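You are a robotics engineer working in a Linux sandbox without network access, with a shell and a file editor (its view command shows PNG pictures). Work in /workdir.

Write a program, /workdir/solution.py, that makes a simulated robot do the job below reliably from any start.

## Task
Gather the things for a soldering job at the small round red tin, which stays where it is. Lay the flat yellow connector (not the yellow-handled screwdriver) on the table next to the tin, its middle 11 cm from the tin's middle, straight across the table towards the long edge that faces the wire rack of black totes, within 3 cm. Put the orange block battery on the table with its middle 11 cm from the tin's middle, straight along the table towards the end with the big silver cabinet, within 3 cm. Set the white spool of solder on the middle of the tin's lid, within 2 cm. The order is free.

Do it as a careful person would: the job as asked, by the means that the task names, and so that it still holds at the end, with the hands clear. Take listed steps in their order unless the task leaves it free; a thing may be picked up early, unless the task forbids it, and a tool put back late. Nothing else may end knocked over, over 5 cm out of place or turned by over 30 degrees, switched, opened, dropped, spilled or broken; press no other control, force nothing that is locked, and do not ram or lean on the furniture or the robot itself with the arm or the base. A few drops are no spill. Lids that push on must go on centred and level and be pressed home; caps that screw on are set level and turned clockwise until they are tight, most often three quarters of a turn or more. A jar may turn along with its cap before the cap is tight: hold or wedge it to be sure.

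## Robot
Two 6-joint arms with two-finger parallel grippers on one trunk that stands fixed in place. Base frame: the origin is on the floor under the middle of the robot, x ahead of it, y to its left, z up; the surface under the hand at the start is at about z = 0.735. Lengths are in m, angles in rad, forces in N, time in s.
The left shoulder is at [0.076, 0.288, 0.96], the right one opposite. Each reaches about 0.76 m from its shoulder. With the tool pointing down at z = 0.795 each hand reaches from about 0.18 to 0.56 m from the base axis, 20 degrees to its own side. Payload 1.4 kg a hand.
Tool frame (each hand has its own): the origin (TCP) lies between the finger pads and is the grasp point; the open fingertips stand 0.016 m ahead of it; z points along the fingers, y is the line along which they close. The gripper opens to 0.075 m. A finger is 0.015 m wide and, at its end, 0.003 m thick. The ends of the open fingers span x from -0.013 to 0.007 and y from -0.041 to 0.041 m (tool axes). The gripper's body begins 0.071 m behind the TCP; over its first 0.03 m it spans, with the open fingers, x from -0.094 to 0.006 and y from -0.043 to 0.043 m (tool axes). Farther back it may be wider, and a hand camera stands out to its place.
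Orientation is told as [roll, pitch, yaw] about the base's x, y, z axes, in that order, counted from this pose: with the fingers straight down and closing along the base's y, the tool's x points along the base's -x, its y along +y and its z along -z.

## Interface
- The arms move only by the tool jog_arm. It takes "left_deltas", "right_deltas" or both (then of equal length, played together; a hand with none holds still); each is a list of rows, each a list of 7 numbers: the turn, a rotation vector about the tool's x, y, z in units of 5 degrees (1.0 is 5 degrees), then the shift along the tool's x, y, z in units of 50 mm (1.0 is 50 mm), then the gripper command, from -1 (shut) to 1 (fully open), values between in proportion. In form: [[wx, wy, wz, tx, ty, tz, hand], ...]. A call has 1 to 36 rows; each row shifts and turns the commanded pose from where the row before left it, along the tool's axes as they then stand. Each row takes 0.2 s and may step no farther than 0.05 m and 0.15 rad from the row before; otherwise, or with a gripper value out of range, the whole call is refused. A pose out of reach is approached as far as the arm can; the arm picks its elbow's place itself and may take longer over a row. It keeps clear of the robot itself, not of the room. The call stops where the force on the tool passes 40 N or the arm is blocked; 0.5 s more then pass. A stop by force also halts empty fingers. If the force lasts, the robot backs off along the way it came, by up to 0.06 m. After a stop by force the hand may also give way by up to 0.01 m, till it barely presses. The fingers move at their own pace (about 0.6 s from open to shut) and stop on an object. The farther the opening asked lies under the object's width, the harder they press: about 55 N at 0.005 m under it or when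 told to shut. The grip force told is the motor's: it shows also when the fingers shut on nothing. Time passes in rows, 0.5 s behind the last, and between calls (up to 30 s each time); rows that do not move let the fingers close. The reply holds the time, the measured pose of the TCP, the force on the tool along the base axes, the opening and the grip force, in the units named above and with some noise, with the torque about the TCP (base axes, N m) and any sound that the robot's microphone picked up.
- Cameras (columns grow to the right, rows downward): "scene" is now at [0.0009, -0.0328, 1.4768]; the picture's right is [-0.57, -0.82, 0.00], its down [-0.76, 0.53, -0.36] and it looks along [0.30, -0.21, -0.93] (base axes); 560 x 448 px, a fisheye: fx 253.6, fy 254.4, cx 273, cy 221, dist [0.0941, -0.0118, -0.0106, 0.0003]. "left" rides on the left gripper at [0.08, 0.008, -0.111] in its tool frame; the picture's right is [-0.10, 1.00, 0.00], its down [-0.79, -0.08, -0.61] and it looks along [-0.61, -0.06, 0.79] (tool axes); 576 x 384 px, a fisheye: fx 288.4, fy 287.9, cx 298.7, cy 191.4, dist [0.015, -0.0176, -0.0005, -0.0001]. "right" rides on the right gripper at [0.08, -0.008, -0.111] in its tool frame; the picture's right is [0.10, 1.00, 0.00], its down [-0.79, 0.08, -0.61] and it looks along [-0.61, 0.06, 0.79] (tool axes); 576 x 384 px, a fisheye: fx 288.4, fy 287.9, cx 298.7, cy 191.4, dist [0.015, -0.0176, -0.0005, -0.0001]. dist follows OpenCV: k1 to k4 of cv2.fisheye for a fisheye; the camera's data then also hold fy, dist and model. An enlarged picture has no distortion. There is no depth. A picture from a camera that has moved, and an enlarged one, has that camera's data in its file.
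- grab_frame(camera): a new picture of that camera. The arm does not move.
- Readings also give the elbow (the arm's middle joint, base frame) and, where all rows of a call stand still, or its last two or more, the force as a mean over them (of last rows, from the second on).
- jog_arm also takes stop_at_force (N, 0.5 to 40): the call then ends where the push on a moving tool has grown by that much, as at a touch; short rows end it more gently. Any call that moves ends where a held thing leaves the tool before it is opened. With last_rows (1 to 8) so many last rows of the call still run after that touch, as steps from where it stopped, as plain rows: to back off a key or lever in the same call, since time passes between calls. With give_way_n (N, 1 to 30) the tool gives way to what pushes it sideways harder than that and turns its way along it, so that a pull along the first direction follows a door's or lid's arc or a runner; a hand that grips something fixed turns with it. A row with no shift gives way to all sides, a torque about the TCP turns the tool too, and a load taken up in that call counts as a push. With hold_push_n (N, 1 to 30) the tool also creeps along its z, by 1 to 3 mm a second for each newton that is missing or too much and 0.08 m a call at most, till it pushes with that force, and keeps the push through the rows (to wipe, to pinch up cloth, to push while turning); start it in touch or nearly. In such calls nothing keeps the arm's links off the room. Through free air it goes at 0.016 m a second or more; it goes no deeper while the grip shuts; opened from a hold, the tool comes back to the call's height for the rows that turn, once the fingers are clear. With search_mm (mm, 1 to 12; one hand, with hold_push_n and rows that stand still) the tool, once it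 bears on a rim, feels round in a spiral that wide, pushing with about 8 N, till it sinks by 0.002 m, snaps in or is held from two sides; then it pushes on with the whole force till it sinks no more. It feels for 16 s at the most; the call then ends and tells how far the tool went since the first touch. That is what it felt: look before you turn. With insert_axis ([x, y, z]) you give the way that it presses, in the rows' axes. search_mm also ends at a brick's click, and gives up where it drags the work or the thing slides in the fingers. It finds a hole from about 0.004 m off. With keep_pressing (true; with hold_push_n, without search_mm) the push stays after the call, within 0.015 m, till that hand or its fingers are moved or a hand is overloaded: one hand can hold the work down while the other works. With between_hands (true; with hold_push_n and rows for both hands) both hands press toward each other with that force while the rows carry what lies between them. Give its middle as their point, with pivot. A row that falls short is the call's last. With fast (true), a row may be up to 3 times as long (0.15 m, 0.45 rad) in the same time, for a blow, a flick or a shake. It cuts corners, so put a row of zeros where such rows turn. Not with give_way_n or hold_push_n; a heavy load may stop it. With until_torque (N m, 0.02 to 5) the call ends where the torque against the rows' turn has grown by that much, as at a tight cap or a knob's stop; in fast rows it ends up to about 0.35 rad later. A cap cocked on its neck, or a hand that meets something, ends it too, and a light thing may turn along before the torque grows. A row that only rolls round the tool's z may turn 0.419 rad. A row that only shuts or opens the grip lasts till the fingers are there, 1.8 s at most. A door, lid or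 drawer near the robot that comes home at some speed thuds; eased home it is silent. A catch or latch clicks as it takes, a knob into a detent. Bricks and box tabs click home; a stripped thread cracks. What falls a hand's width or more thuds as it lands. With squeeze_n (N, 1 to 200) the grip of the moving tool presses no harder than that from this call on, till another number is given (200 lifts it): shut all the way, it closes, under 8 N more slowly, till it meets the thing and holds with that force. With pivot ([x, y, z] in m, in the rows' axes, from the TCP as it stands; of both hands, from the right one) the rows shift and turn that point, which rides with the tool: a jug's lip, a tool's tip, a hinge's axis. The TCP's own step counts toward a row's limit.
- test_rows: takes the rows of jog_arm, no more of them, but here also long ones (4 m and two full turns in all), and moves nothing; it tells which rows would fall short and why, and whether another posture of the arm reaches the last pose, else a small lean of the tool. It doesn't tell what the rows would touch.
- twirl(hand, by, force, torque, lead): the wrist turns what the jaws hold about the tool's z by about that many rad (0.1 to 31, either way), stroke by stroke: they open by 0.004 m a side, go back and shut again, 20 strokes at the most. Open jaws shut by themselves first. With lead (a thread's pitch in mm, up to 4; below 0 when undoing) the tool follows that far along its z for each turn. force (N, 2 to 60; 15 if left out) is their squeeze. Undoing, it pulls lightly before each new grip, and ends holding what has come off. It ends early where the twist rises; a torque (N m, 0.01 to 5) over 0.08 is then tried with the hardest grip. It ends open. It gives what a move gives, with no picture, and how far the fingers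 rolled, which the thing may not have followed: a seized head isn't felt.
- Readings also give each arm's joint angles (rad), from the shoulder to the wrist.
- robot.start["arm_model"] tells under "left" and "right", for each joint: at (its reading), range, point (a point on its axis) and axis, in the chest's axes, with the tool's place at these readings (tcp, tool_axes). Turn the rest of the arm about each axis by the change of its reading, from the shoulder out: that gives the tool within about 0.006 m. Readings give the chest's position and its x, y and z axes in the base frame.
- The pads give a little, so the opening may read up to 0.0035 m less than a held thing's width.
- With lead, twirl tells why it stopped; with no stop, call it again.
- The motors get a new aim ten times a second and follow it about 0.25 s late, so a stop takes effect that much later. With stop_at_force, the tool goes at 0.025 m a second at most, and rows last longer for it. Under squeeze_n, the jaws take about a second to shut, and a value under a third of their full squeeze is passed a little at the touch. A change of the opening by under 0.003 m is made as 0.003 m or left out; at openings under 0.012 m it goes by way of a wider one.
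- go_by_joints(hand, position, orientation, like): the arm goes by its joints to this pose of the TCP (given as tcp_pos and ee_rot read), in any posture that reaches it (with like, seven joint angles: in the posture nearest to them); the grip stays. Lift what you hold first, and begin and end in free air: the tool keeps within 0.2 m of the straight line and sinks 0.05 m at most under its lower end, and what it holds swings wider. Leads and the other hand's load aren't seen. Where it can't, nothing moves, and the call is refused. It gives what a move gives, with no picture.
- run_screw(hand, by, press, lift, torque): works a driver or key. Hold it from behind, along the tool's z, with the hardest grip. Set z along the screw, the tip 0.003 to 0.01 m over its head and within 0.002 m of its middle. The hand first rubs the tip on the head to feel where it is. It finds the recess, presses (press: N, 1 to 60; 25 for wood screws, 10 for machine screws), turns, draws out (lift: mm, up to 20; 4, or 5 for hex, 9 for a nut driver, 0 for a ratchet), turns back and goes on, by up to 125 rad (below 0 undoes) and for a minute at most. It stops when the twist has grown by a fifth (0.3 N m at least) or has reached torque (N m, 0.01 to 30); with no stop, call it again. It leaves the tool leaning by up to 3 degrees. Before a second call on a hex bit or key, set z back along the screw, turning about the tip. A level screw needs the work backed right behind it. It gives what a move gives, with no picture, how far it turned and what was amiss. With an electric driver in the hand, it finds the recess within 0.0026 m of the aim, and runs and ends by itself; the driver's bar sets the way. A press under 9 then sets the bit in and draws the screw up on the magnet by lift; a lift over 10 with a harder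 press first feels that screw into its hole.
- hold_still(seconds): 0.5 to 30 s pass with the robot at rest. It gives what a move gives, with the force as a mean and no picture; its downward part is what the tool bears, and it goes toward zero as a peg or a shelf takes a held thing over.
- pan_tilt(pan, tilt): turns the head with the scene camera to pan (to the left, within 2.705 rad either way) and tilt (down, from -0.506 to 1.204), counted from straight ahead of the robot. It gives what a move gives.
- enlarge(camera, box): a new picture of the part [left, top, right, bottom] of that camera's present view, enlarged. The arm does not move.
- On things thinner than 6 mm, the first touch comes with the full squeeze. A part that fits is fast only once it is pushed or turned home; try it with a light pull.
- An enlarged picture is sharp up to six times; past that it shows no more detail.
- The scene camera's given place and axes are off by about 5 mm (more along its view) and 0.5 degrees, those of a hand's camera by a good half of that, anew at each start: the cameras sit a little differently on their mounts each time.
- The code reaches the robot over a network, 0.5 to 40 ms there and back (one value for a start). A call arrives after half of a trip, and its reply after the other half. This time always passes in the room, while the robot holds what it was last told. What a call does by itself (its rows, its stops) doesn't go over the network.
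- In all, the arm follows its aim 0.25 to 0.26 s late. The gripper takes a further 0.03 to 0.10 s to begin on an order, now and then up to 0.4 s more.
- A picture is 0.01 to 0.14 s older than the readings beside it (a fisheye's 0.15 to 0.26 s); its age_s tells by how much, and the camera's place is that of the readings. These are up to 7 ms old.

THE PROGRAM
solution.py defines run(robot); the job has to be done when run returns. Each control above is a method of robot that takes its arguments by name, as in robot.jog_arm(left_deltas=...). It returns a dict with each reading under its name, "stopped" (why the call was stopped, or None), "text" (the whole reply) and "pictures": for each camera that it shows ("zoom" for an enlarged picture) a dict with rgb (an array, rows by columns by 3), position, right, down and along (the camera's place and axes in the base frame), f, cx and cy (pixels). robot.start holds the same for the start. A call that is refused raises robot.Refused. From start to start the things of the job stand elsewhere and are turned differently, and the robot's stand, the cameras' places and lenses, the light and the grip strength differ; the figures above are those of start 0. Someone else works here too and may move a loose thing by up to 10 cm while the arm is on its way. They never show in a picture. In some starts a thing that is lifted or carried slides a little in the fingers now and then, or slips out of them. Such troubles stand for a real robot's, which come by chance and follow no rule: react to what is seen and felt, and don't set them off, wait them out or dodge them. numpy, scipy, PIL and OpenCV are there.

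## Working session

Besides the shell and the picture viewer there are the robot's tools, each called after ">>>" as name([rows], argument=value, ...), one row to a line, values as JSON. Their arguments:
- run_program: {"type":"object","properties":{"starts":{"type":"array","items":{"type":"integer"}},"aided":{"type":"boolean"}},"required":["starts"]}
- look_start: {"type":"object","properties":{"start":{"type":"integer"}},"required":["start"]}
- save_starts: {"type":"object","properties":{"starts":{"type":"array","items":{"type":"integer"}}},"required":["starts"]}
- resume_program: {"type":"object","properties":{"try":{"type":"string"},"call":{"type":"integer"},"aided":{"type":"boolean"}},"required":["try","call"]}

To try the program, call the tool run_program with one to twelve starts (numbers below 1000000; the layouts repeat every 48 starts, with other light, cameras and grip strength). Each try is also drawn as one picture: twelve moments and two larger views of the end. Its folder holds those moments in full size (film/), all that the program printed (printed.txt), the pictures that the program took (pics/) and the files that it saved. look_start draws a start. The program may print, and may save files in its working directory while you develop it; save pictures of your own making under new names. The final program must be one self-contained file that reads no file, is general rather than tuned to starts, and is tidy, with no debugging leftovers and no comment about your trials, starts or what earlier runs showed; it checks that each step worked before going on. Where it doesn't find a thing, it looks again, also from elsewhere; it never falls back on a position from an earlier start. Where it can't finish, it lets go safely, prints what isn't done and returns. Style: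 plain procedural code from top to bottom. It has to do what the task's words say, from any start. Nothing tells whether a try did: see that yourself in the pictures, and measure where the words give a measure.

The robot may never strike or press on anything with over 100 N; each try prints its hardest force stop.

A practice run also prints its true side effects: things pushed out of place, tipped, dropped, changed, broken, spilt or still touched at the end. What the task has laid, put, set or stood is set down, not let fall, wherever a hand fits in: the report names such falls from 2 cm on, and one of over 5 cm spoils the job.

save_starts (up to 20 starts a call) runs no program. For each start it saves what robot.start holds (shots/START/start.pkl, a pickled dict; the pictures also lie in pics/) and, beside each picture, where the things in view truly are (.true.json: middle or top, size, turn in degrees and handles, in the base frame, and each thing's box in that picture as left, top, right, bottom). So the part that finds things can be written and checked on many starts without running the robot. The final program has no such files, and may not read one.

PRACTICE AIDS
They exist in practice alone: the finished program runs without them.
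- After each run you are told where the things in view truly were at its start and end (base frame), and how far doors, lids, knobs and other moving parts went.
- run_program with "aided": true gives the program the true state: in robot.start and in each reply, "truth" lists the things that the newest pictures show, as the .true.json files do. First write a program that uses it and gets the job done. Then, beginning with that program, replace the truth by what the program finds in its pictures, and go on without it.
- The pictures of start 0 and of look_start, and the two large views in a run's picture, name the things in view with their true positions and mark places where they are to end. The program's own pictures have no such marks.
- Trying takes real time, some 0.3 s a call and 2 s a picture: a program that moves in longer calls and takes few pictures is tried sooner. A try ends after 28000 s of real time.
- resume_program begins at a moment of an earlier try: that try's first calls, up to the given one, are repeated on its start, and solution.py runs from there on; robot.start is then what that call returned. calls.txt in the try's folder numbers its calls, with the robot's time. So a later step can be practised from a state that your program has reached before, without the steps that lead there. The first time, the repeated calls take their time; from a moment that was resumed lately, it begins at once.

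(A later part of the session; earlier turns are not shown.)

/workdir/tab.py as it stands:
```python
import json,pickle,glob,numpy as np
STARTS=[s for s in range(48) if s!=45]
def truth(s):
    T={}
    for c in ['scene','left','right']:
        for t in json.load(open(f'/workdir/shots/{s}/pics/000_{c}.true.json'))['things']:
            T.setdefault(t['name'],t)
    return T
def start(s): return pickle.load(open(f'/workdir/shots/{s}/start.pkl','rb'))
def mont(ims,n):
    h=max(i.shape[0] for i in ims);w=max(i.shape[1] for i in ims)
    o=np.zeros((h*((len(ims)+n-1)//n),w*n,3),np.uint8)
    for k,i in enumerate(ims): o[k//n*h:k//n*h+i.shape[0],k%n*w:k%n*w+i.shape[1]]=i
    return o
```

>>> run_program(starts=[370,371,372,373,374,375,376,377,378,379,380,382])

```text
start 370: the program ran to its end; ended at 330 s after 216 calls; force stops 0; side effects: none; picture: runs/072_start370/film.png
truly, at the start (base frame, m): thermocouple connector middle [0.518, 0.588, 0.746], turned -59.0 degrees; work table top [0.523, 0.311, 0.735], turned -45.0 degrees; block battery middle [0.252, 0.403, 0.759], turned -18.0 degrees; solder spool middle [0.422, 0.054, 0.75], turned 179.0 degrees; flux tin lid middle [0.325, 0.255, 0.788], turned -45.0 degrees; data plug middle [0.17, 0.573, 0.739], turned -45.0 degrees; usb cable middle [0.061, 0.591, 0.737]; rubber grommet middle [0.038, 0.498, 0.738], turned -45.0 degrees; laptop lid middle [-0.077, 0.654, 0.871], turned to 107.0 degrees (shut 0.0, open 135.0); flux tin middle [0.325, 0.255, 0.763], turned -45.0 degrees; power adapter middle [0.356, 0.5, 0.749], turned 105.0 degrees; usb plug middle [0.351, 0.579, 0.738], turned -35.0 degrees; laptop middle [0.038, 0.758, 0.744], turned -48.0 degrees; motor connector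 middle [0.558, 0.185, 0.745], turned -45.0 degrees; stepper motor middle [0.449, 0.442, 0.764], turned -35.0 degrees; blower rotor middle [-0.189, 0.507, 1.144], turned to 0.0 degrees (shut 0.0, open 360.0)
truly, at the end (base frame, m): thermocouple connector middle [0.414, 0.334, 0.746], turned -59.0 degrees; work table top [0.523, 0.311, 0.735], turned -45.0 degrees; block battery middle [0.404, 0.18, 0.759], turned -19.0 degrees; solder spool middle [0.329, 0.253, 0.81], turned 179.0 degrees; flux tin lid middle [0.325, 0.255, 0.788], turned -45.0 degrees
truly, parts that move: laptop lid turns from 0 (shut) to 135 (open) degrees: 107 at the start, 107 to 107 on the way, 107 at the end; blower rotor turns from 0 (shut) to 360 (open) degrees: 0 at the start, 0 to 0 on the way, 0 at the end; carton lid turns from 0 (shut) to 150 (open) degrees: -0 at the start, -0 to -0 on the way, -0 at the end
The connector, the battery and the spool are in place.

start 371: the program ran to its end; ended at 361 s after 239 calls; force stops 0; side effects: none; picture: runs/072_start371/film.png
truly, at the start (base frame, m): thermocouple connector middle [0.764, 0.099, 0.746], turned -104.0 degrees; work table top [0.59, -0.15, 0.735], turned -90.0 degrees; block battery middle [0.37, 0.081, 0.759], turned -73.0 degrees; solder spool middle [0.262, -0.227, 0.75], turned 34.0 degrees; flux tin lid middle [0.41, -0.05, 0.788], turned -90.0 degrees; rubber grommet middle [0.379, 0.325, 0.738], turned -90.0 degrees; flux tin middle [0.41, -0.05, 0.763], turned -90.0 degrees; data plug middle [0.526, 0.285, 0.739], turned -90.0 degrees; splice connector middle [0.325, 0.37, 0.74], turned -70.0 degrees; power adapter middle [0.606, 0.102, 0.749], turned 60.0 degrees;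 usb cable middle [0.461, 0.375, 0.737]; usb plug middle [0.658, 0.16, 0.738], turned -80.0 degrees; stepper motor middle [0.63, -0.005, 0.764], turned -80.0 degrees; motor connector middle [0.525, -0.264, 0.745], turned -90.0 degrees; laptop lid middle [0.408, 0.517, 0.871], turned to 107.0 degrees (shut 0.0, open 135.0); blower rotor middle [0.225, 0.492, 1.144], turned to 0.0 degrees (shut 0.0, open 360.0)
truly, at the end (base frame, m): thermocouple connector middle [0.524, -0.055, 0.746], turned -152.0 degrees; work table top [0.59, -0.15, 0.735], turned -90.0 degrees; block battery middle [0.412, -0.16, 0.759], turned -70.0 degrees; solder spool middle [0.41, -0.047, 0.81], turned 32.0 degrees; flux tin lid middle [0.41, -0.05, 0.788], turned -90.0 degrees
truly, parts that move: laptop lid turns from 0 (shut) to 135 (open) degrees: 107 at the start, 107 to 107 on the way, 107 at the end; blower rotor turns from 0 (shut) to 360 (open) degrees: 0 at the start, 0 to 0 on the way, 0 at the end; carton lid turns from 0 (shut) to 150 (open) degrees: -0 at the start, -0 to -0 on the way, -0 at the end
The connector, the battery and the spool are in place.

start 372: the program ran to its end; ended at 256 s after 180 calls; force stops 0; side effects: none; picture: runs/072_start372/film.png
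truly, at the start (base frame, m): thermocouple connector middle [0.312, -0.072, 0.746], turned 76.0 degrees; work table top [0.46, 0.1, 0.735], turned 90.0 degrees; block battery middle [0.593, -0.176, 0.759], turned 103.0 degrees; solder spool middle [0.727, 0.005, 0.75], turned -162.0 degrees; flux tin lid middle [0.64, 0.0, 0.788], turned 90.0 degrees; usb plug middle [0.392, -0.211, 0.738], turned 100.0 degrees; power adapter middle [0.445, -0.152, 0.749], turned -120.0 degrees; stepper motor middle [0.42, -0.045, 0.764], turned 100.0 degrees; screwdriver middle [0.411, 0.302, 0.747], turned 20.0 degrees; data plug middle [0.524, -0.335, 0.739], turned 90.0 degrees; motor connector middle [0.525, 0.214, 0.745], turned 90.0 degrees; flux tin middle [0.64, 0.0, 0.763], turned 90.0 degrees
truly, at the end (base frame, m): thermocouple connector middle [0.531, -0.002, 0.746], turned 72.0 degrees; work table top [0.46, 0.1, 0.735], turned 90.0 degrees; block battery middle [0.643, 0.112, 0.759], turned 108.0 degrees; solder spool middle [0.727, 0.005, 0.75], turned -162.0 degrees; flux tin lid middle [0.64, 0.0, 0.788], turned 90.0 degrees
truly, parts that move: laptop lid turns from 0 (shut) to 135 (open) degrees: 107 at the start, 107 to 107 on the way, 107 at the end; carton lid turns from 0 (shut) to 150 (open) degrees: -0 at the start, -0 to -0 on the way, -0 at the end
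Stopped: there is no safe way to move the spool.
Not done: spool.

start 373: the program ran to its end; ended at 332 s after 219 calls; force stops 0; side effects: none; picture: runs/072_start373/film.png
truly, at the start (base frame, m): thermocouple connector middle [0.523, 0.518, 0.746], turned -59.0 degrees; work table top [0.559, 0.276, 0.735], turned -45.0 degrees; block battery middle [0.307, 0.264, 0.759], turned -139.0 degrees; solder spool middle [0.315, 0.158, 0.75], turned -34.0 degrees; flux tin lid middle [0.361, 0.219, 0.788], turned -45.0 degrees; data plug middle [0.206, 0.538, 0.739], turned -45.0 degrees; laptop lid middle [-0.042, 0.618, 0.871], turned to 107.0 degrees (shut 0.0, open 135.0); usb cable middle [0.096, 0.555, 0.737]; flux tin middle [0.361, 0.219, 0.763], turned -45.0 degrees; laptop middle [0.074, 0.722, 0.744], turned -48.0 degrees; usb plug middle [0.387, 0.543, 0.738], turned -35.0 degrees; power adapter middle [0.391, 0.465, 0.749], turned 105.0 degrees; blower rotor middle [-0.153, 0.472, 1.144], turned to 0.0 degrees (shut 0.0, open 360.0); motor connector middle [0.593, 0.149, 0.745], turned -45.0 degrees; blower stand middle [-0.214, 0.478, 0.948], turned -45.0 degrees; stepper motor middle [0.484, 0.407, 0.764], turned -35.0 degrees
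truly, at the end (base frame, m): thermocouple connector middle [0.441, 0.297, 0.746], turned -58.0 degrees; work table top [0.559, 0.276, 0.735], turned -45.0 degrees; block battery middle [0.439, 0.141, 0.759], turned -139.0 degrees; solder spool middle [0.362, 0.218, 0.81], turned -36.0 degrees; flux tin lid middle [0.361, 0.219, 0.788], turned -45.0 degrees
truly, parts that move: laptop lid turns from 0 (shut) to 135 (open) degrees: 107 at the start, 107 to 107 on the way, 107 at the end; blower rotor turns from 0 (shut) to 360 (open) degrees: 0 at the start, 0 to 0 on the way, 0 at the end; carton lid turns from 0 (shut) to 150 (open) degrees: -0 at the start, -0 to -0 on the way, -0 at the end
The connector, the battery and the spool are in place.

start 374: the program ran to its end; ended at 337 s after 227 calls; force stops 0; side effects: none; picture: runs/072_start374/film.png
truly, at the start (base frame, m): thermocouple connector middle [0.477, 0.638, 0.746], turned -59.0 degrees; work table top [0.523, 0.382, 0.735], turned -45.0 degrees; block battery middle [0.294, 0.402, 0.759], turned -54.0 degrees; solder spool middle [0.223, 0.233, 0.75], turned -125.0 degrees; flux tin lid middle [0.325, 0.325, 0.788], turned -45.0 degrees; flux tin middle [0.325, 0.325, 0.763], turned -45.0 degrees; stepper motor middle [0.449, 0.513, 0.764], turned -35.0 degrees; power adapter middle [0.356, 0.571, 0.749], turned 105.0 degrees; motor connector middle [0.558, 0.255, 0.745], turned -45.0 degrees; usb plug middle [0.351, 0.649, 0.738], turned -35.0 degrees; data plug middle [0.17, 0.644, 0.739], turned -45.0 degrees; rubber grommet middle [0.038, 0.568, 0.738], turned -45.0 degrees; screwdriver middle [0.701, 0.273, 0.747], turned -115.0 degrees
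truly, at the end (base frame, m): thermocouple connector middle [0.406, 0.402, 0.746], turned -55.0 degrees; work table top [0.523, 0.382, 0.735], turned -45.0 degrees; block battery middle [0.4, 0.245, 0.759], turned -57.0 degrees; solder spool middle [0.33, 0.32, 0.81], turned -124.0 degrees; flux tin lid middle [0.325, 0.325, 0.788], turned -45.0 degrees
truly, parts that move: carton lid turns from 0 (shut) to 150 (open) degrees: -0 at the start, -0 to -0 on the way, -0 at the end
The connector, the battery and the spool are in place.

start 375: the program ran to its end; ended at 333 s after 221 calls; force stops 0; side effects: none; picture: runs/072_start375/film.png
truly, at the start (base frame, m): thermocouple connector middle [0.542, 0.578, 0.746], turned -59.0 degrees; work table top [0.559, 0.346, 0.735], turned -45.0 degrees; block battery middle [0.303, 0.528, 0.759], turned 86.0 degrees; solder spool middle [0.278, 0.101, 0.75], turned -143.0 degrees; flux tin lid middle [0.361, 0.29, 0.788], turned -45.0 degrees; data plug middle [0.206, 0.609, 0.739], turned -45.0 degrees; rubber grommet middle [0.073, 0.533, 0.738], turned -45.0 degrees; laptop lid middle [-0.042, 0.689, 0.871], turned to 107.0 degrees (shut 0.0, open 135.0); usb cable middle [0.096, 0.626, 0.737]; blower rotor middle [-0.153, 0.542, 1.144], turned to 0.0 degrees (shut 0.0, open 360.0); power adapter middle [0.391, 0.536, 0.749], turned 105.0 degrees; flux tin middle [0.361, 0.29, 0.763], turned -45.0 degrees; usb plug middle [0.387, 0.614, 0.738], turned -35.0 degrees; laptop middle [0.074, 0.793, 0.744], turned -48.0 degrees; stepper motor middle [0.484, 0.477, 0.764], turned -35.0 degrees; blower stand middle [-0.214, 0.549, 0.948], turned -45.0 degrees
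truly, at the end (base frame, m): thermocouple connector middle [0.446, 0.366, 0.746], turned -69.0 degrees; work table top [0.559, 0.346, 0.735], turned -45.0 degrees; block battery middle [0.45, 0.217, 0.759], turned 90.0 degrees; solder spool middle [0.361, 0.289, 0.81], turned -142.0 degrees; flux tin lid middle [0.361, 0.29, 0.788], turned -45.0 degrees
truly, parts that move: laptop lid turns from 0 (shut) to 135 (open) degrees: 107 at the start, 107 to 107 on the way, 107 at the end; blower rotor turns from 0 (shut) to 360 (open) degrees: 0 at the start, 0 to 0 on the way, 0 at the end; carton lid turns from 0 (shut) to 150 (open) degrees: -0 at the start, -0 to -0 on the way, -0 at the end
The connector, the battery and the spool are in place.

start 376: the program ran to its end; ended at 413 s after 273 calls; force stops 0; side effects: none; picture: runs/072_start376/film.png
truly, at the start (base frame, m): thermocouple connector middle [0.725, 0.096, 0.746], turned -104.0 degrees; work table top [0.59, -0.2, 0.735], turned -90.0 degrees; block battery middle [0.456, 0.056, 0.759], turned -3.0 degrees; solder spool middle [0.325, -0.331, 0.75], turned 166.0 degrees; flux tin lid middle [0.41, -0.1, 0.788], turned -90.0 degrees; laptop lid middle [0.408, 0.467, 0.871], turned to 107.0 degrees (shut 0.0, open 135.0); blower rotor middle [0.225, 0.442, 1.144], turned to 0.0 degrees (shut 0.0, open 360.0); blower stand middle [0.187, 0.489, 0.948], turned -90.0 degrees; blower lead middle [0.097, 0.567, 1.007]; splice connector middle [0.325, 0.32, 0.74], turned -70.0 degrees; inline regulator middle [0.097, 0.567, 0.863], turned -90.0 degrees; rubber grommet middle [0.379, 0.275, 0.738], turned -90.0 degrees; usb cable middle [0.461, 0.325, 0.737]; flux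 tin middle [0.41, -0.1, 0.763], turned -90.0 degrees; usb plug middle [0.416, 0.594, 0.738], turned 80.0 degrees; regulator lead middle [0.097, 0.567, 0.75]
truly, at the end (base frame, m): thermocouple connector middle [0.522, -0.099, 0.746], turned -158.0 degrees; work table top [0.59, -0.2, 0.735], turned -90.0 degrees; block battery middle [0.415, -0.21, 0.759], turned 0.0 degrees; solder spool middle [0.411, -0.098, 0.81], turned 162.0 degrees; flux tin lid middle [0.41, -0.1, 0.788], turned -90.0 degrees; blower rotor middle [0.225, 0.442, 1.144], turned to 0.0 degrees (shut 0.0, open 360.0)
truly, parts that move: laptop lid turns from 0 (shut) to 135 (open) degrees: 107 at the start, 107 to 107 on the way, 107 at the end; blower rotor turns from 0 (shut) to 360 (open) degrees: 0 at the start, 0 to 0 on the way, 0 at the end; carton lid turns from 0 (shut) to 150 (open) degrees: -0 at the start, -0 to -0 on the way, -0 at the end
Setback: stopped in row 5 (right hand): the held thing left the tool; the commanded pose is now the measured one.
The connector, the battery and the spool are in place.

start 377: the program ran to its end; ended at 326 s after 214 calls; force stops 0; side effects: none; picture: runs/072_start377/film.png
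truly, at the start (base frame, m): thermocouple connector middle [0.563, 0.539, 0.746], turned -59.0 degrees; work table top [0.559, 0.276, 0.735], turned -45.0 degrees; block battery middle [0.414, 0.371, 0.759], turned 83.0 degrees; solder spool middle [0.417, -0.039, 0.75], turned 133.0 degrees; flux tin lid middle [0.361, 0.219, 0.788], turned -45.0 degrees; power adapter middle [0.391, 0.465, 0.749], turned 105.0 degrees; data plug middle [0.205, 0.538, 0.739], turned -45.0 degrees; usb plug middle [0.387, 0.543, 0.738], turned -35.0 degrees; flux tin middle [0.361, 0.219, 0.763], turned -45.0 degrees; stepper motor middle [0.484, 0.407, 0.764], turned -35.0 degrees; rubber grommet middle [0.073, 0.462, 0.738], turned -45.0 degrees; usb cable middle [0.096, 0.555, 0.737]; laptop lid middle [-0.042, 0.618, 0.871], turned to 107.0 degrees (shut 0.0, open 135.0); motor connector middle [0.593, 0.149, 0.745], turned -45.0 degrees; laptop middle [0.074, 0.722, 0.744], turned -48.0 degrees
truly, at the end (base frame, m): thermocouple connector middle [0.442, 0.298, 0.746], turned -62.0 degrees; work table top [0.559, 0.276, 0.735], turned -45.0 degrees; block battery middle [0.441, 0.143, 0.759], turned 80.0 degrees; solder spool middle [0.362, 0.219, 0.81], turned 134.0 degrees; flux tin lid middle [0.361, 0.219, 0.788], turned -45.0 degrees
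truly, parts that move: laptop lid turns from 0 (shut) to 135 (open) degrees: 107 at the start, 107 to 107 on the way, 107 at the end; carton lid turns from 0 (shut) to 150 (open) degrees: -0 at the start, -0 to -0 on the way, -0 at the end
The connector, the battery and the spool are in place.

start 378: the program ran to its end; ended at 491 s after 307 calls; force stops 0; side effects: none; picture: runs/072_start378/film.png
truly, at the start (base frame, m): thermocouple connector middle [0.738, 0.12, 0.746], turned -104.0 degrees; work table top [0.59, -0.15, 0.735], turned -90.0 degrees; block battery middle [0.416, 0.151, 0.759], turned -118.0 degrees; solder spool middle [0.233, -0.057, 0.75], turned -95.0 degrees; flux tin lid middle [0.41, -0.05, 0.788], turned -90.0 degrees; rubber grommet middle [0.379, 0.325, 0.738], turned -90.0 degrees; flux tin middle [0.41, -0.05, 0.763], turned -90.0 degrees; data plug middle [0.526, 0.285, 0.739], turned -90.0 degrees; splice connector middle [0.325, 0.37, 0.74], turned -70.0 degrees; power adapter middle [0.606, 0.102, 0.749], turned 60.0 degrees; usb cable middle [0.461, 0.375, 0.737]; usb plug middle [0.658, 0.16, 0.738], turned -80.0 degrees; stepper motor middle [0.63, -0.005, 0.764], turned -80.0 degrees; motor connector middle [0.525, -0.264, 0.745], turned -90.0 degrees; laptop lid middle [0.408, 0.517, 0.871], turned to 107.0 degrees (shut 0.0, open 135.0); blower rotor middle [0.225, 0.492, 1.144], turned to 0.0 degrees (shut 0.0, open 360.0)
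truly, at the end (base frame, m): thermocouple connector middle [0.524, -0.06, 0.746], turned -161.0 degrees; work table top [0.59, -0.15, 0.735], turned -90.0 degrees; block battery middle [0.41, -0.158, 0.759], turned -120.0 degrees; solder spool middle [0.414, -0.05, 0.81], turned -94.0 degrees; flux tin lid middle [0.41, -0.05, 0.788], turned -90.0 degrees
truly, parts that move: laptop lid turns from 0 (shut) to 135 (open) degrees: 107 at the start, 107 to 107 on the way, 107 at the end; blower rotor turns from 0 (shut) to 360 (open) degrees: 0 at the start, 0 to 0 on the way, 0 at the end; carton lid turns from 0 (shut) to 150 (open) degrees: -0 at the start, -0 to -0 on the way, -0 at the end
Setback: the spool is not where it was.
Setback: stopped in row 8 (left hand): the held thing left the tool; the commanded pose is now the measured one.
The connector, the battery and the spool are in place.

start 379: the program ran to its end; ended at 349 s after 227 calls; force stops 0; side effects: none; picture: runs/072_start379/film.png
truly, at the start (base frame, m): thermocouple connector middle [0.701, 0.115, 0.746], turned -104.0 degrees; work table top [0.59, -0.1, 0.735], turned -90.0 degrees; block battery middle [0.461, 0.113, 0.759], turned -155.0 degrees; solder spool middle [0.371, -0.185, 0.75], turned 177.0 degrees; flux tin lid middle [0.41, 0.0, 0.788], turned -90.0 degrees; flux tin middle [0.41, 0.0, 0.763], turned -90.0 degrees; motor connector middle [0.525, -0.214, 0.745], turned -90.0 degrees; rubber grommet middle [0.379, 0.375, 0.738], turned -90.0 degrees; power adapter middle [0.606, 0.152, 0.749], turned 60.0 degrees; data plug middle [0.526, 0.335, 0.739], turned -90.0 degrees; splice connector middle [0.325, 0.42, 0.74], turned -70.0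 degrees; stepper motor middle [0.63, 0.045, 0.764], turned -80.0 degrees; usb cable middle [0.461, 0.425, 0.737]; usb plug middle [0.658, 0.21, 0.738], turned -80.0 degrees; screwdriver middle [0.639, -0.303, 0.747], turned -160.0 degrees; carton lid middle [0.624, -0.452, 0.77], turned to -0.0 degrees (shut 0.0, open 150.0)
truly, at the end (base frame, m): thermocouple connector middle [0.523, -0.009, 0.746], turned -160.0 degrees; work table top [0.59, -0.1, 0.735], turned -90.0 degrees; block battery middle [0.418, -0.109, 0.759], turned -158.0 degrees; solder spool middle [0.411, 0.002, 0.81], turned 177.0 degrees; flux tin lid middle [0.41, 0.0, 0.788], turned -90.0 degrees
truly, parts that move: carton lid turns from 0 (shut) to 150 (open) degrees: -0 at the start, -0 to -0 on the way, -0 at the end; blower rotor turns from 0 (shut) to 360 (open) degrees: 0 at the start, 0 to 0 on the way, 0 at the end
The connector, the battery and the spool are in place.

start 380: the program ran to its end; ended at 395 s after 257 calls; force stops 0; side effects: none; picture: runs/072_start380/film.png
truly, at the start (base frame, m): thermocouple connector middle [0.492, 0.507, 0.746], turned -59.0 degrees; work table top [0.559, 0.276, 0.735], turned -45.0 degrees; block battery middle [0.266, 0.348, 0.759], turned -47.0 degrees; solder spool middle [0.25, -0.018, 0.75], turned 66.0 degrees; flux tin lid middle [0.361, 0.219, 0.788], turned -45.0 degrees; data plug middle [0.206, 0.538, 0.739], turned -45.0 degrees; usb cable middle [0.096, 0.555, 0.737]; laptop lid middle [-0.042, 0.618, 0.871], turned to 107.0 degrees (shut 0.0, open 135.0); rubber grommet middle [0.073, 0.462, 0.738], turned -45.0 degrees; flux tin middle [0.361, 0.219, 0.763], turned -45.0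 degrees; laptop middle [0.074, 0.722, 0.744], turned -48.0 degrees; usb plug middle [0.387, 0.543, 0.738], turned -35.0 degrees; power adapter middle [0.391, 0.465, 0.749], turned 105.0 degrees; blower rotor middle [-0.153, 0.472, 1.144], turned to 0.0 degrees (shut 0.0, open 360.0); motor connector middle [0.593, 0.149, 0.745], turned -45.0 degrees; stepper motor middle [0.484, 0.407, 0.764], turned -35.0 degrees
truly, at the end (base frame, m): thermocouple connector middle [0.445, 0.296, 0.746], turned -59.0 degrees; work table top [0.559, 0.276, 0.735], turned -45.0 degrees; block battery middle [0.441, 0.141, 0.759], turned -49.0 degrees; solder spool middle [0.365, 0.216, 0.81], turned 66.0 degrees; flux tin lid middle [0.36, 0.219, 0.788], turned -45.0 degrees
truly, parts that move: laptop lid turns from 0 (shut) to 135 (open) degrees: 107 at the start, 107 to 107 on the way, 107 at the end; blower rotor turns from 0 (shut) to 360 (open) degrees: 0 at the start, 0 to 0 on the way, 0 at the end; carton lid turns from 0 (shut) to 150 (open) degrees: -0 at the start, -0 to -0 on the way, -0 at the end
Setback: the spool is not where it was.
The connector, the battery and the spool are in place.

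start 382: the program ran to its end; ended at 403 s after 260 calls; force stops 0; side effects: none; picture: runs/072_start382/film.png
truly, at the start (base frame, m): thermocouple connector middle [0.724, 0.081, 0.746], turned -104.0 degrees; work table top [0.59, -0.1, 0.735], turned -90.0 degrees; block battery middle [0.521, 0.111, 0.759], turned -141.0 degrees; solder spool middle [0.29, -0.2, 0.75], turned 64.0 degrees; flux tin lid middle [0.41, 0.0, 0.788], turned -90.0 degrees; blower rotor middle [0.225, 0.542, 1.144], turned to 0.0 degrees (shut 0.0, open 360.0); laptop lid middle [0.408, 0.567, 0.871], turned to 107.0 degrees (shut 0.0, open 135.0); blower stand middle [0.187, 0.589, 0.948], turned -90.0 degrees; flux tin middle [0.41, 0.0, 0.763], turned -90.0 degrees; motor connector middle [0.525, -0.214, 0.745], turned -90.0 degrees; blower lead middle [0.097, 0.667, 1.007]; splice connector middle [0.325, 0.42, 0.74], turned -70.0 degrees; inline regulator middle [0.097, 0.667, 0.863], turned -90.0 degrees; rubber grommet middle [0.379, 0.375, 0.738], turned -90.0 degrees; usb cable middle [0.461, 0.425, 0.737]; regulator lead middle [0.097, 0.667, 0.75]
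truly, at the end (base frame, m): thermocouple connector middle [0.526, -0.008, 0.746], turned -158.0 degrees; work table top [0.59, -0.1, 0.735], turned -90.0 degrees; block battery middle [0.411, -0.106, 0.759], turned -141.0 degrees; solder spool middle [0.413, -0.003, 0.81], turned 98.0 degrees; flux tin lid middle [0.41, 0.0, 0.788], turned -90.0 degrees
truly, parts that move: blower rotor turns from 0 (shut) to 360 (open) degrees: 0 at the start, 0 to 0 on the way, 0 at the end; laptop lid turns from 0 (shut) to 135 (open) degrees: 107 at the start, 107 to 107 on the way, 107 at the end; carton lid turns from 0 (shut) to 150 (open) degrees: -0 at the start, -0 to -0 on the way, -0 at the end
Setback: the spool is not where it was.
The connector, the battery and the spool are in place.
```

```bash
cd /workdir && cp solution.py final_072.py && python chk.py 072; cat x_drag.py; echo ------; cat x_drag2.py; echo ------; cat farplan.py; ls -d runs/*start36 runs/*start84 runs/*start132 runs/*start180 runs/*start228 runs/*start276 runs/*start324 runs/*start372 2>/dev/null
```

```text
KIND_BY_TIN = lambda cell: 'spool' if cell.things['tin'].middle[0] > 0.55 else 'connector'

def tr(kind):
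    t = TRUTH.get(NAME[kind]); return np.array(t['centre']) * 1000, t['yaw'], t.get('tilt')

def gather(cell):
    survey(cell, SIZE); map_clutter(cell)
    kind = KIND_BY_TIN(cell); thing = cell.things[kind]
    best = None
    for hand in SIDE:
        ahead = bearing_of(thing.middle - SHOULDER[hand])
        skew, tilt, roll, slide = np.array(list(product(range(-30, 31, 10), range(30, 66, 5), range(-105, 106, 15), (0.3, 0.6)))).T
        axes = tool_axes(ahead + skew * DEGREE, tilt * DEGREE) @ turned('z', roll * DEGREE)
        way = thing.axes[:, 0] * np.sign(thing.axes[0, 0]) if kind == 'connector' else level(ahead)
        top = thing.middle + (extent(thing, UP) / 2 + 0.003) * UP - slide[:, None] * extent(thing, way) / 2 * way
        pose = top - axes @ [0, 0, 0.016], axes
        cost = reach_cost(cell, hand, pose) + table_cost(hand, pose) + (tilt / 60) ** 2
        cost = cost + column_cost(cell, hand, pose, 0.0 * tilt, kind, np.linspace(0.02, FAR_LOOK, 6))
        i = cost.argmin()
        print(hand, 'cost', cost[i], 'skew', skew[i], 'tilt', tilt[i], 'roll', roll[i], 'slide', slide[i], 'spare', joints_for(hand, *picked(pose, i))[1])
        if best is None or cost[i] < best[0]:
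            best = cost[i], hand, picked(pose, i), ahead
    cost, hand, pose, ahead = best
    pickle.dump({k: v for k, v in vars(cell).items() if k not in ('robot', 'readings')}, open('cell.pkl', 'wb'))
    assert np.isfinite(cost)
    hold = hold_of(thing, pose)
    station = lambda back: backed(cell, hand, pose_on(cell.things[kind], hold), back)
    travel(cell, hand, way_in(cell, hand, station(FAR_LOOK)))
    print(correct_hand(cell, hand, [kind, 'tin'], 1))
    ease(cell, hand, station(NEAR_LOOK), 0.004)
    print(correct_hand(cell, hand, [kind, 'tin'], 0.5), cell.error[hand][0] * 1000)
    set_opening(cell, hand, 0)
    ease(cell, hand, raised(cell, hand, station(0), 0.015), 0.004)
    print('above', true_pose(cell, hand)[0] * 1000, tr(kind))
    print(sink(cell, hand, 0.05))
    print('touch', true_pose(cell, hand)[0] * 1000, tr(kind), cell.readings[hand + '_force'])
    cell.robot.grab_frame(camera=hand)
    p, R = cell.command[hand]
    jog(cell, hand, [(p - 0.012 * UP, R)], 0.004, 2)
    print('press', true_pose(cell, hand)[0] * 1000, tr(kind), cell.readings[hand + '_force'])
    for k in range(5):
        p, R = cell.command[hand]
        jog(cell, hand, [(p - 0.008 * level(ahead + (0 if kind == 'connector' else -SIDE[hand] * 0.9)), R)], 0.004, 1)
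        print('drag', true_pose(cell, hand)[0] * 1000, tr(kind), cell.readings[hand + '_force'])
    cell.robot.grab_frame(camera=hand)
    lift(cell, hand, 0.08)
    print('end', tr(kind))
    park(cell, hand)
------
def tr(kind):
    t = TRUTH.get(NAME[kind]); return np.array(t['centre']) * 1000, t['yaw']

def gather(cell):
    survey(cell, SIZE); map_clutter(cell)
    kind, hand = 'connector', 'left'
    first = True
    for tilt, roll, opening, push, sign in [(0, 0, 0, .008, 1), (30, 0, 0, .008, -1), (45, 0, 0, .008, 1), (45, 0, 0.008, .008, -1), (45, 90, 0, .008, 1), (45, 0, 0, .02, -1), (45, 20, 0, .008, 1)]:
        thing = cell.things[kind]
        way = thing.axes[:, 0] * np.sign(thing.axes[0, 0])
        axes = tool_axes(bearing_of(way), tilt * DEGREE) @ turned('z', roll * DEGREE)
        top = thing.middle + (extent(thing, UP) / 2 + 0.003) * UP - sign * 0.006 * way
        hold = hold_of(thing, (top - axes @ [0, 0, 0.016], axes))
        station = lambda back: backed(cell, hand, pose_on(cell.things[kind], hold), back)
        set_opening(cell, hand, WIDEST)
        if first:
            travel(cell, hand, way_in(cell, hand, station(FAR_LOOK))); first = False
        else:
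            travel(cell, hand, [joints_at(cell, hand, station(FAR_LOOK))], 0.02)
        correct_hand(cell, hand, [kind, 'tin'], 1)
        ease(cell, hand, station(NEAR_LOOK), 0.004)
        correct_hand(cell, hand, [kind, 'tin'], 0.5)
        set_opening(cell, hand, opening)
        ease(cell, hand, raised(cell, hand, station(0), 0.015), 0.004)
        sink(cell, hand, 0.05)
        p, R = cell.command[hand]
        jog(cell, hand, [(p - push * UP, R)], 0.004, 2)
        a, c = true_pose(cell, hand)[0], tr(kind)[0]
        p, R = cell.command[hand]
        jog(cell, hand, [(p + sign * 0.022 * way, R)], 0.003, 2)
        print(tilt, roll, opening, push, 'hand', (true_pose(cell, hand)[0] - a) * 1000, 'thing', tr(kind)[0] - c, tr(kind)[1], 'z', a[2] * 1000, cell.readings[hand + '_force'])
        cell.things[kind] = shifted(cell.things[kind], np.r_[(tr(kind)[0] - c)[:2] / 1000, 0])
        lift(cell, hand, 0.08)
    park(cell, hand)
------
from tab import *; from kin import *
import sys
np.set_printoptions(precision=3,suppress=True,linewidth=200)
def hand_pts(side,w):
    s=SIDE[side]; P=[]
    al=np.array([-.61,-.06*s,.79]);dn=np.array([-.79,-.08*s,-.61]);rt=np.cross(dn,al)
    c=np.array([.08,.008*s,-.111])-.015*al
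    P+=[c+.012*(i*al+j*dn+k*rt) for i in(-1,1) for j in(-1,1) for k in(-1,0,1)]
    P+=[np.array([x,y,-.116]) for x in(.02,.04,.06) for y in(-.005,.01)]
    P+=[np.array([x,y,-.072]) for x in(.006,-.04,-.094) for y in(-.043,-.02,0,.02,.043)]
    F=[np.array([x,sg*(w/2+t),z]) for sg in(1,-1) for x,t,z in[(.005,.003,.016),(-.005,.003,.016),(.005,.008,-.005),(.005,.015,-.03),(.005,.025,-.06),(.005,.03,-.07)]]
    return np.array(P),np.array(F)
def boxdist(P,c,size,yaw):
    R=Rot.from_euler('z',yaw).as_matrix(); d=np.abs((P-c)@R)-np.array(size)/2
    return np.linalg.norm(np.maximum(d,0),axis=-1)+np.minimum(d.max(-1),0)
def run(s,rho,dyaw,depth):
    T=truth(s); tb=T['work table']; a=np.radians(tb['yaw']+90); Rt=Rot.from_euler('z',a).as_matrix()
    tin=np.array([*tb['top'][:2],0])+Rt@[-.18,.1,0]
    obs=[(tin+Rt@[.196,.152,.749],[.078,.042,.028],a+np.radians(60)),(tin+Rt@[.22,.045,.764],[.035,.035,.058],a+np.radians(-80)),(tin+Rt@[.248,.21,.738],[.034,.014,.007],a+np.radians(-80))]
    con=T['thermocouple connector']; c=np.array(con['centre']); ya=np.radians(con['yaw']+90); ax=np.array([np.cos(ya),np.sin(ya),0])
    H,A,Ro=np.meshgrid(np.radians(np.arange(-dyaw,dyaw+1,5)),np.radians(np.arange(20,66,1.5)),np.radians(np.arange(-rho,rho+1,5)),indexing='ij')
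    R=Rot.from_euler('ZXY',np.c_[ya+H.ravel(),Ro.ravel(),-A.ravel()]).as_matrix()@R0
    best=(-1,)
    for side in SIDE:
      P,F=hand_pts(side,.045)
      for h in(.008,.011,.014):
        tip=c+ax*(-.0415+depth); tip[2]=.735+h
        p=tip-R@[0,0,.016]
        q,st=ik(side,p,R); ok=(st<-.002)&((q>=LO-1e-9)&(q<=HI+1e-9)).all(-1)
        W=p[:,None]+np.einsum('nij,kj->nki',R,P); WF=p[:,None]+np.einsum('nij,kj->nki',R,F)
        ok&=WF[...,2].min(1)>.735+.001
        cl=np.min([W[...,2].min(1)-.735]+[boxdist(np.concatenate([W,WF],1),*o).min(1) for o in obs],0)
        cl[~ok]=-1; i=cl.argmax()
        if cl[i]>best[0]: best=(cl[i],side[0],np.degrees([H.ravel()[i],A.ravel()[i],Ro.ravel()[i]]).round(),h)
    return best
for s in STARTS:
    T=truth(s)
    if 'thermocouple connector' not in T: continue
    c=np.array(T['thermocouple connector']['centre']); d=min(np.hypot(c[0]-.06,c[1]-y) for y in(.3,-.3))
    if d<.65: continue
    o=f'{s:2d} {d:.3f}'
    for cfg in [(0,10,.02),(0,10,.012),(15,20,.02),(25,25,.02),(25,25,.012)]:
        b=run(s,*cfg); o+=f' | {b[0]*1000:5.0f} '+(f'{b[1]} {b[2][0]:3.0f} {b[2][1]:3.0f} {b[2][2]:3.0f}' if len(b)>1 else ' '*13)
    print(o)
runs/007_start36
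runs/008_start36
runs/009_start36
runs/014_start84
runs/032_start132
runs/034_start132
runs/035_start132
runs/064_start324
runs/072_start372
```

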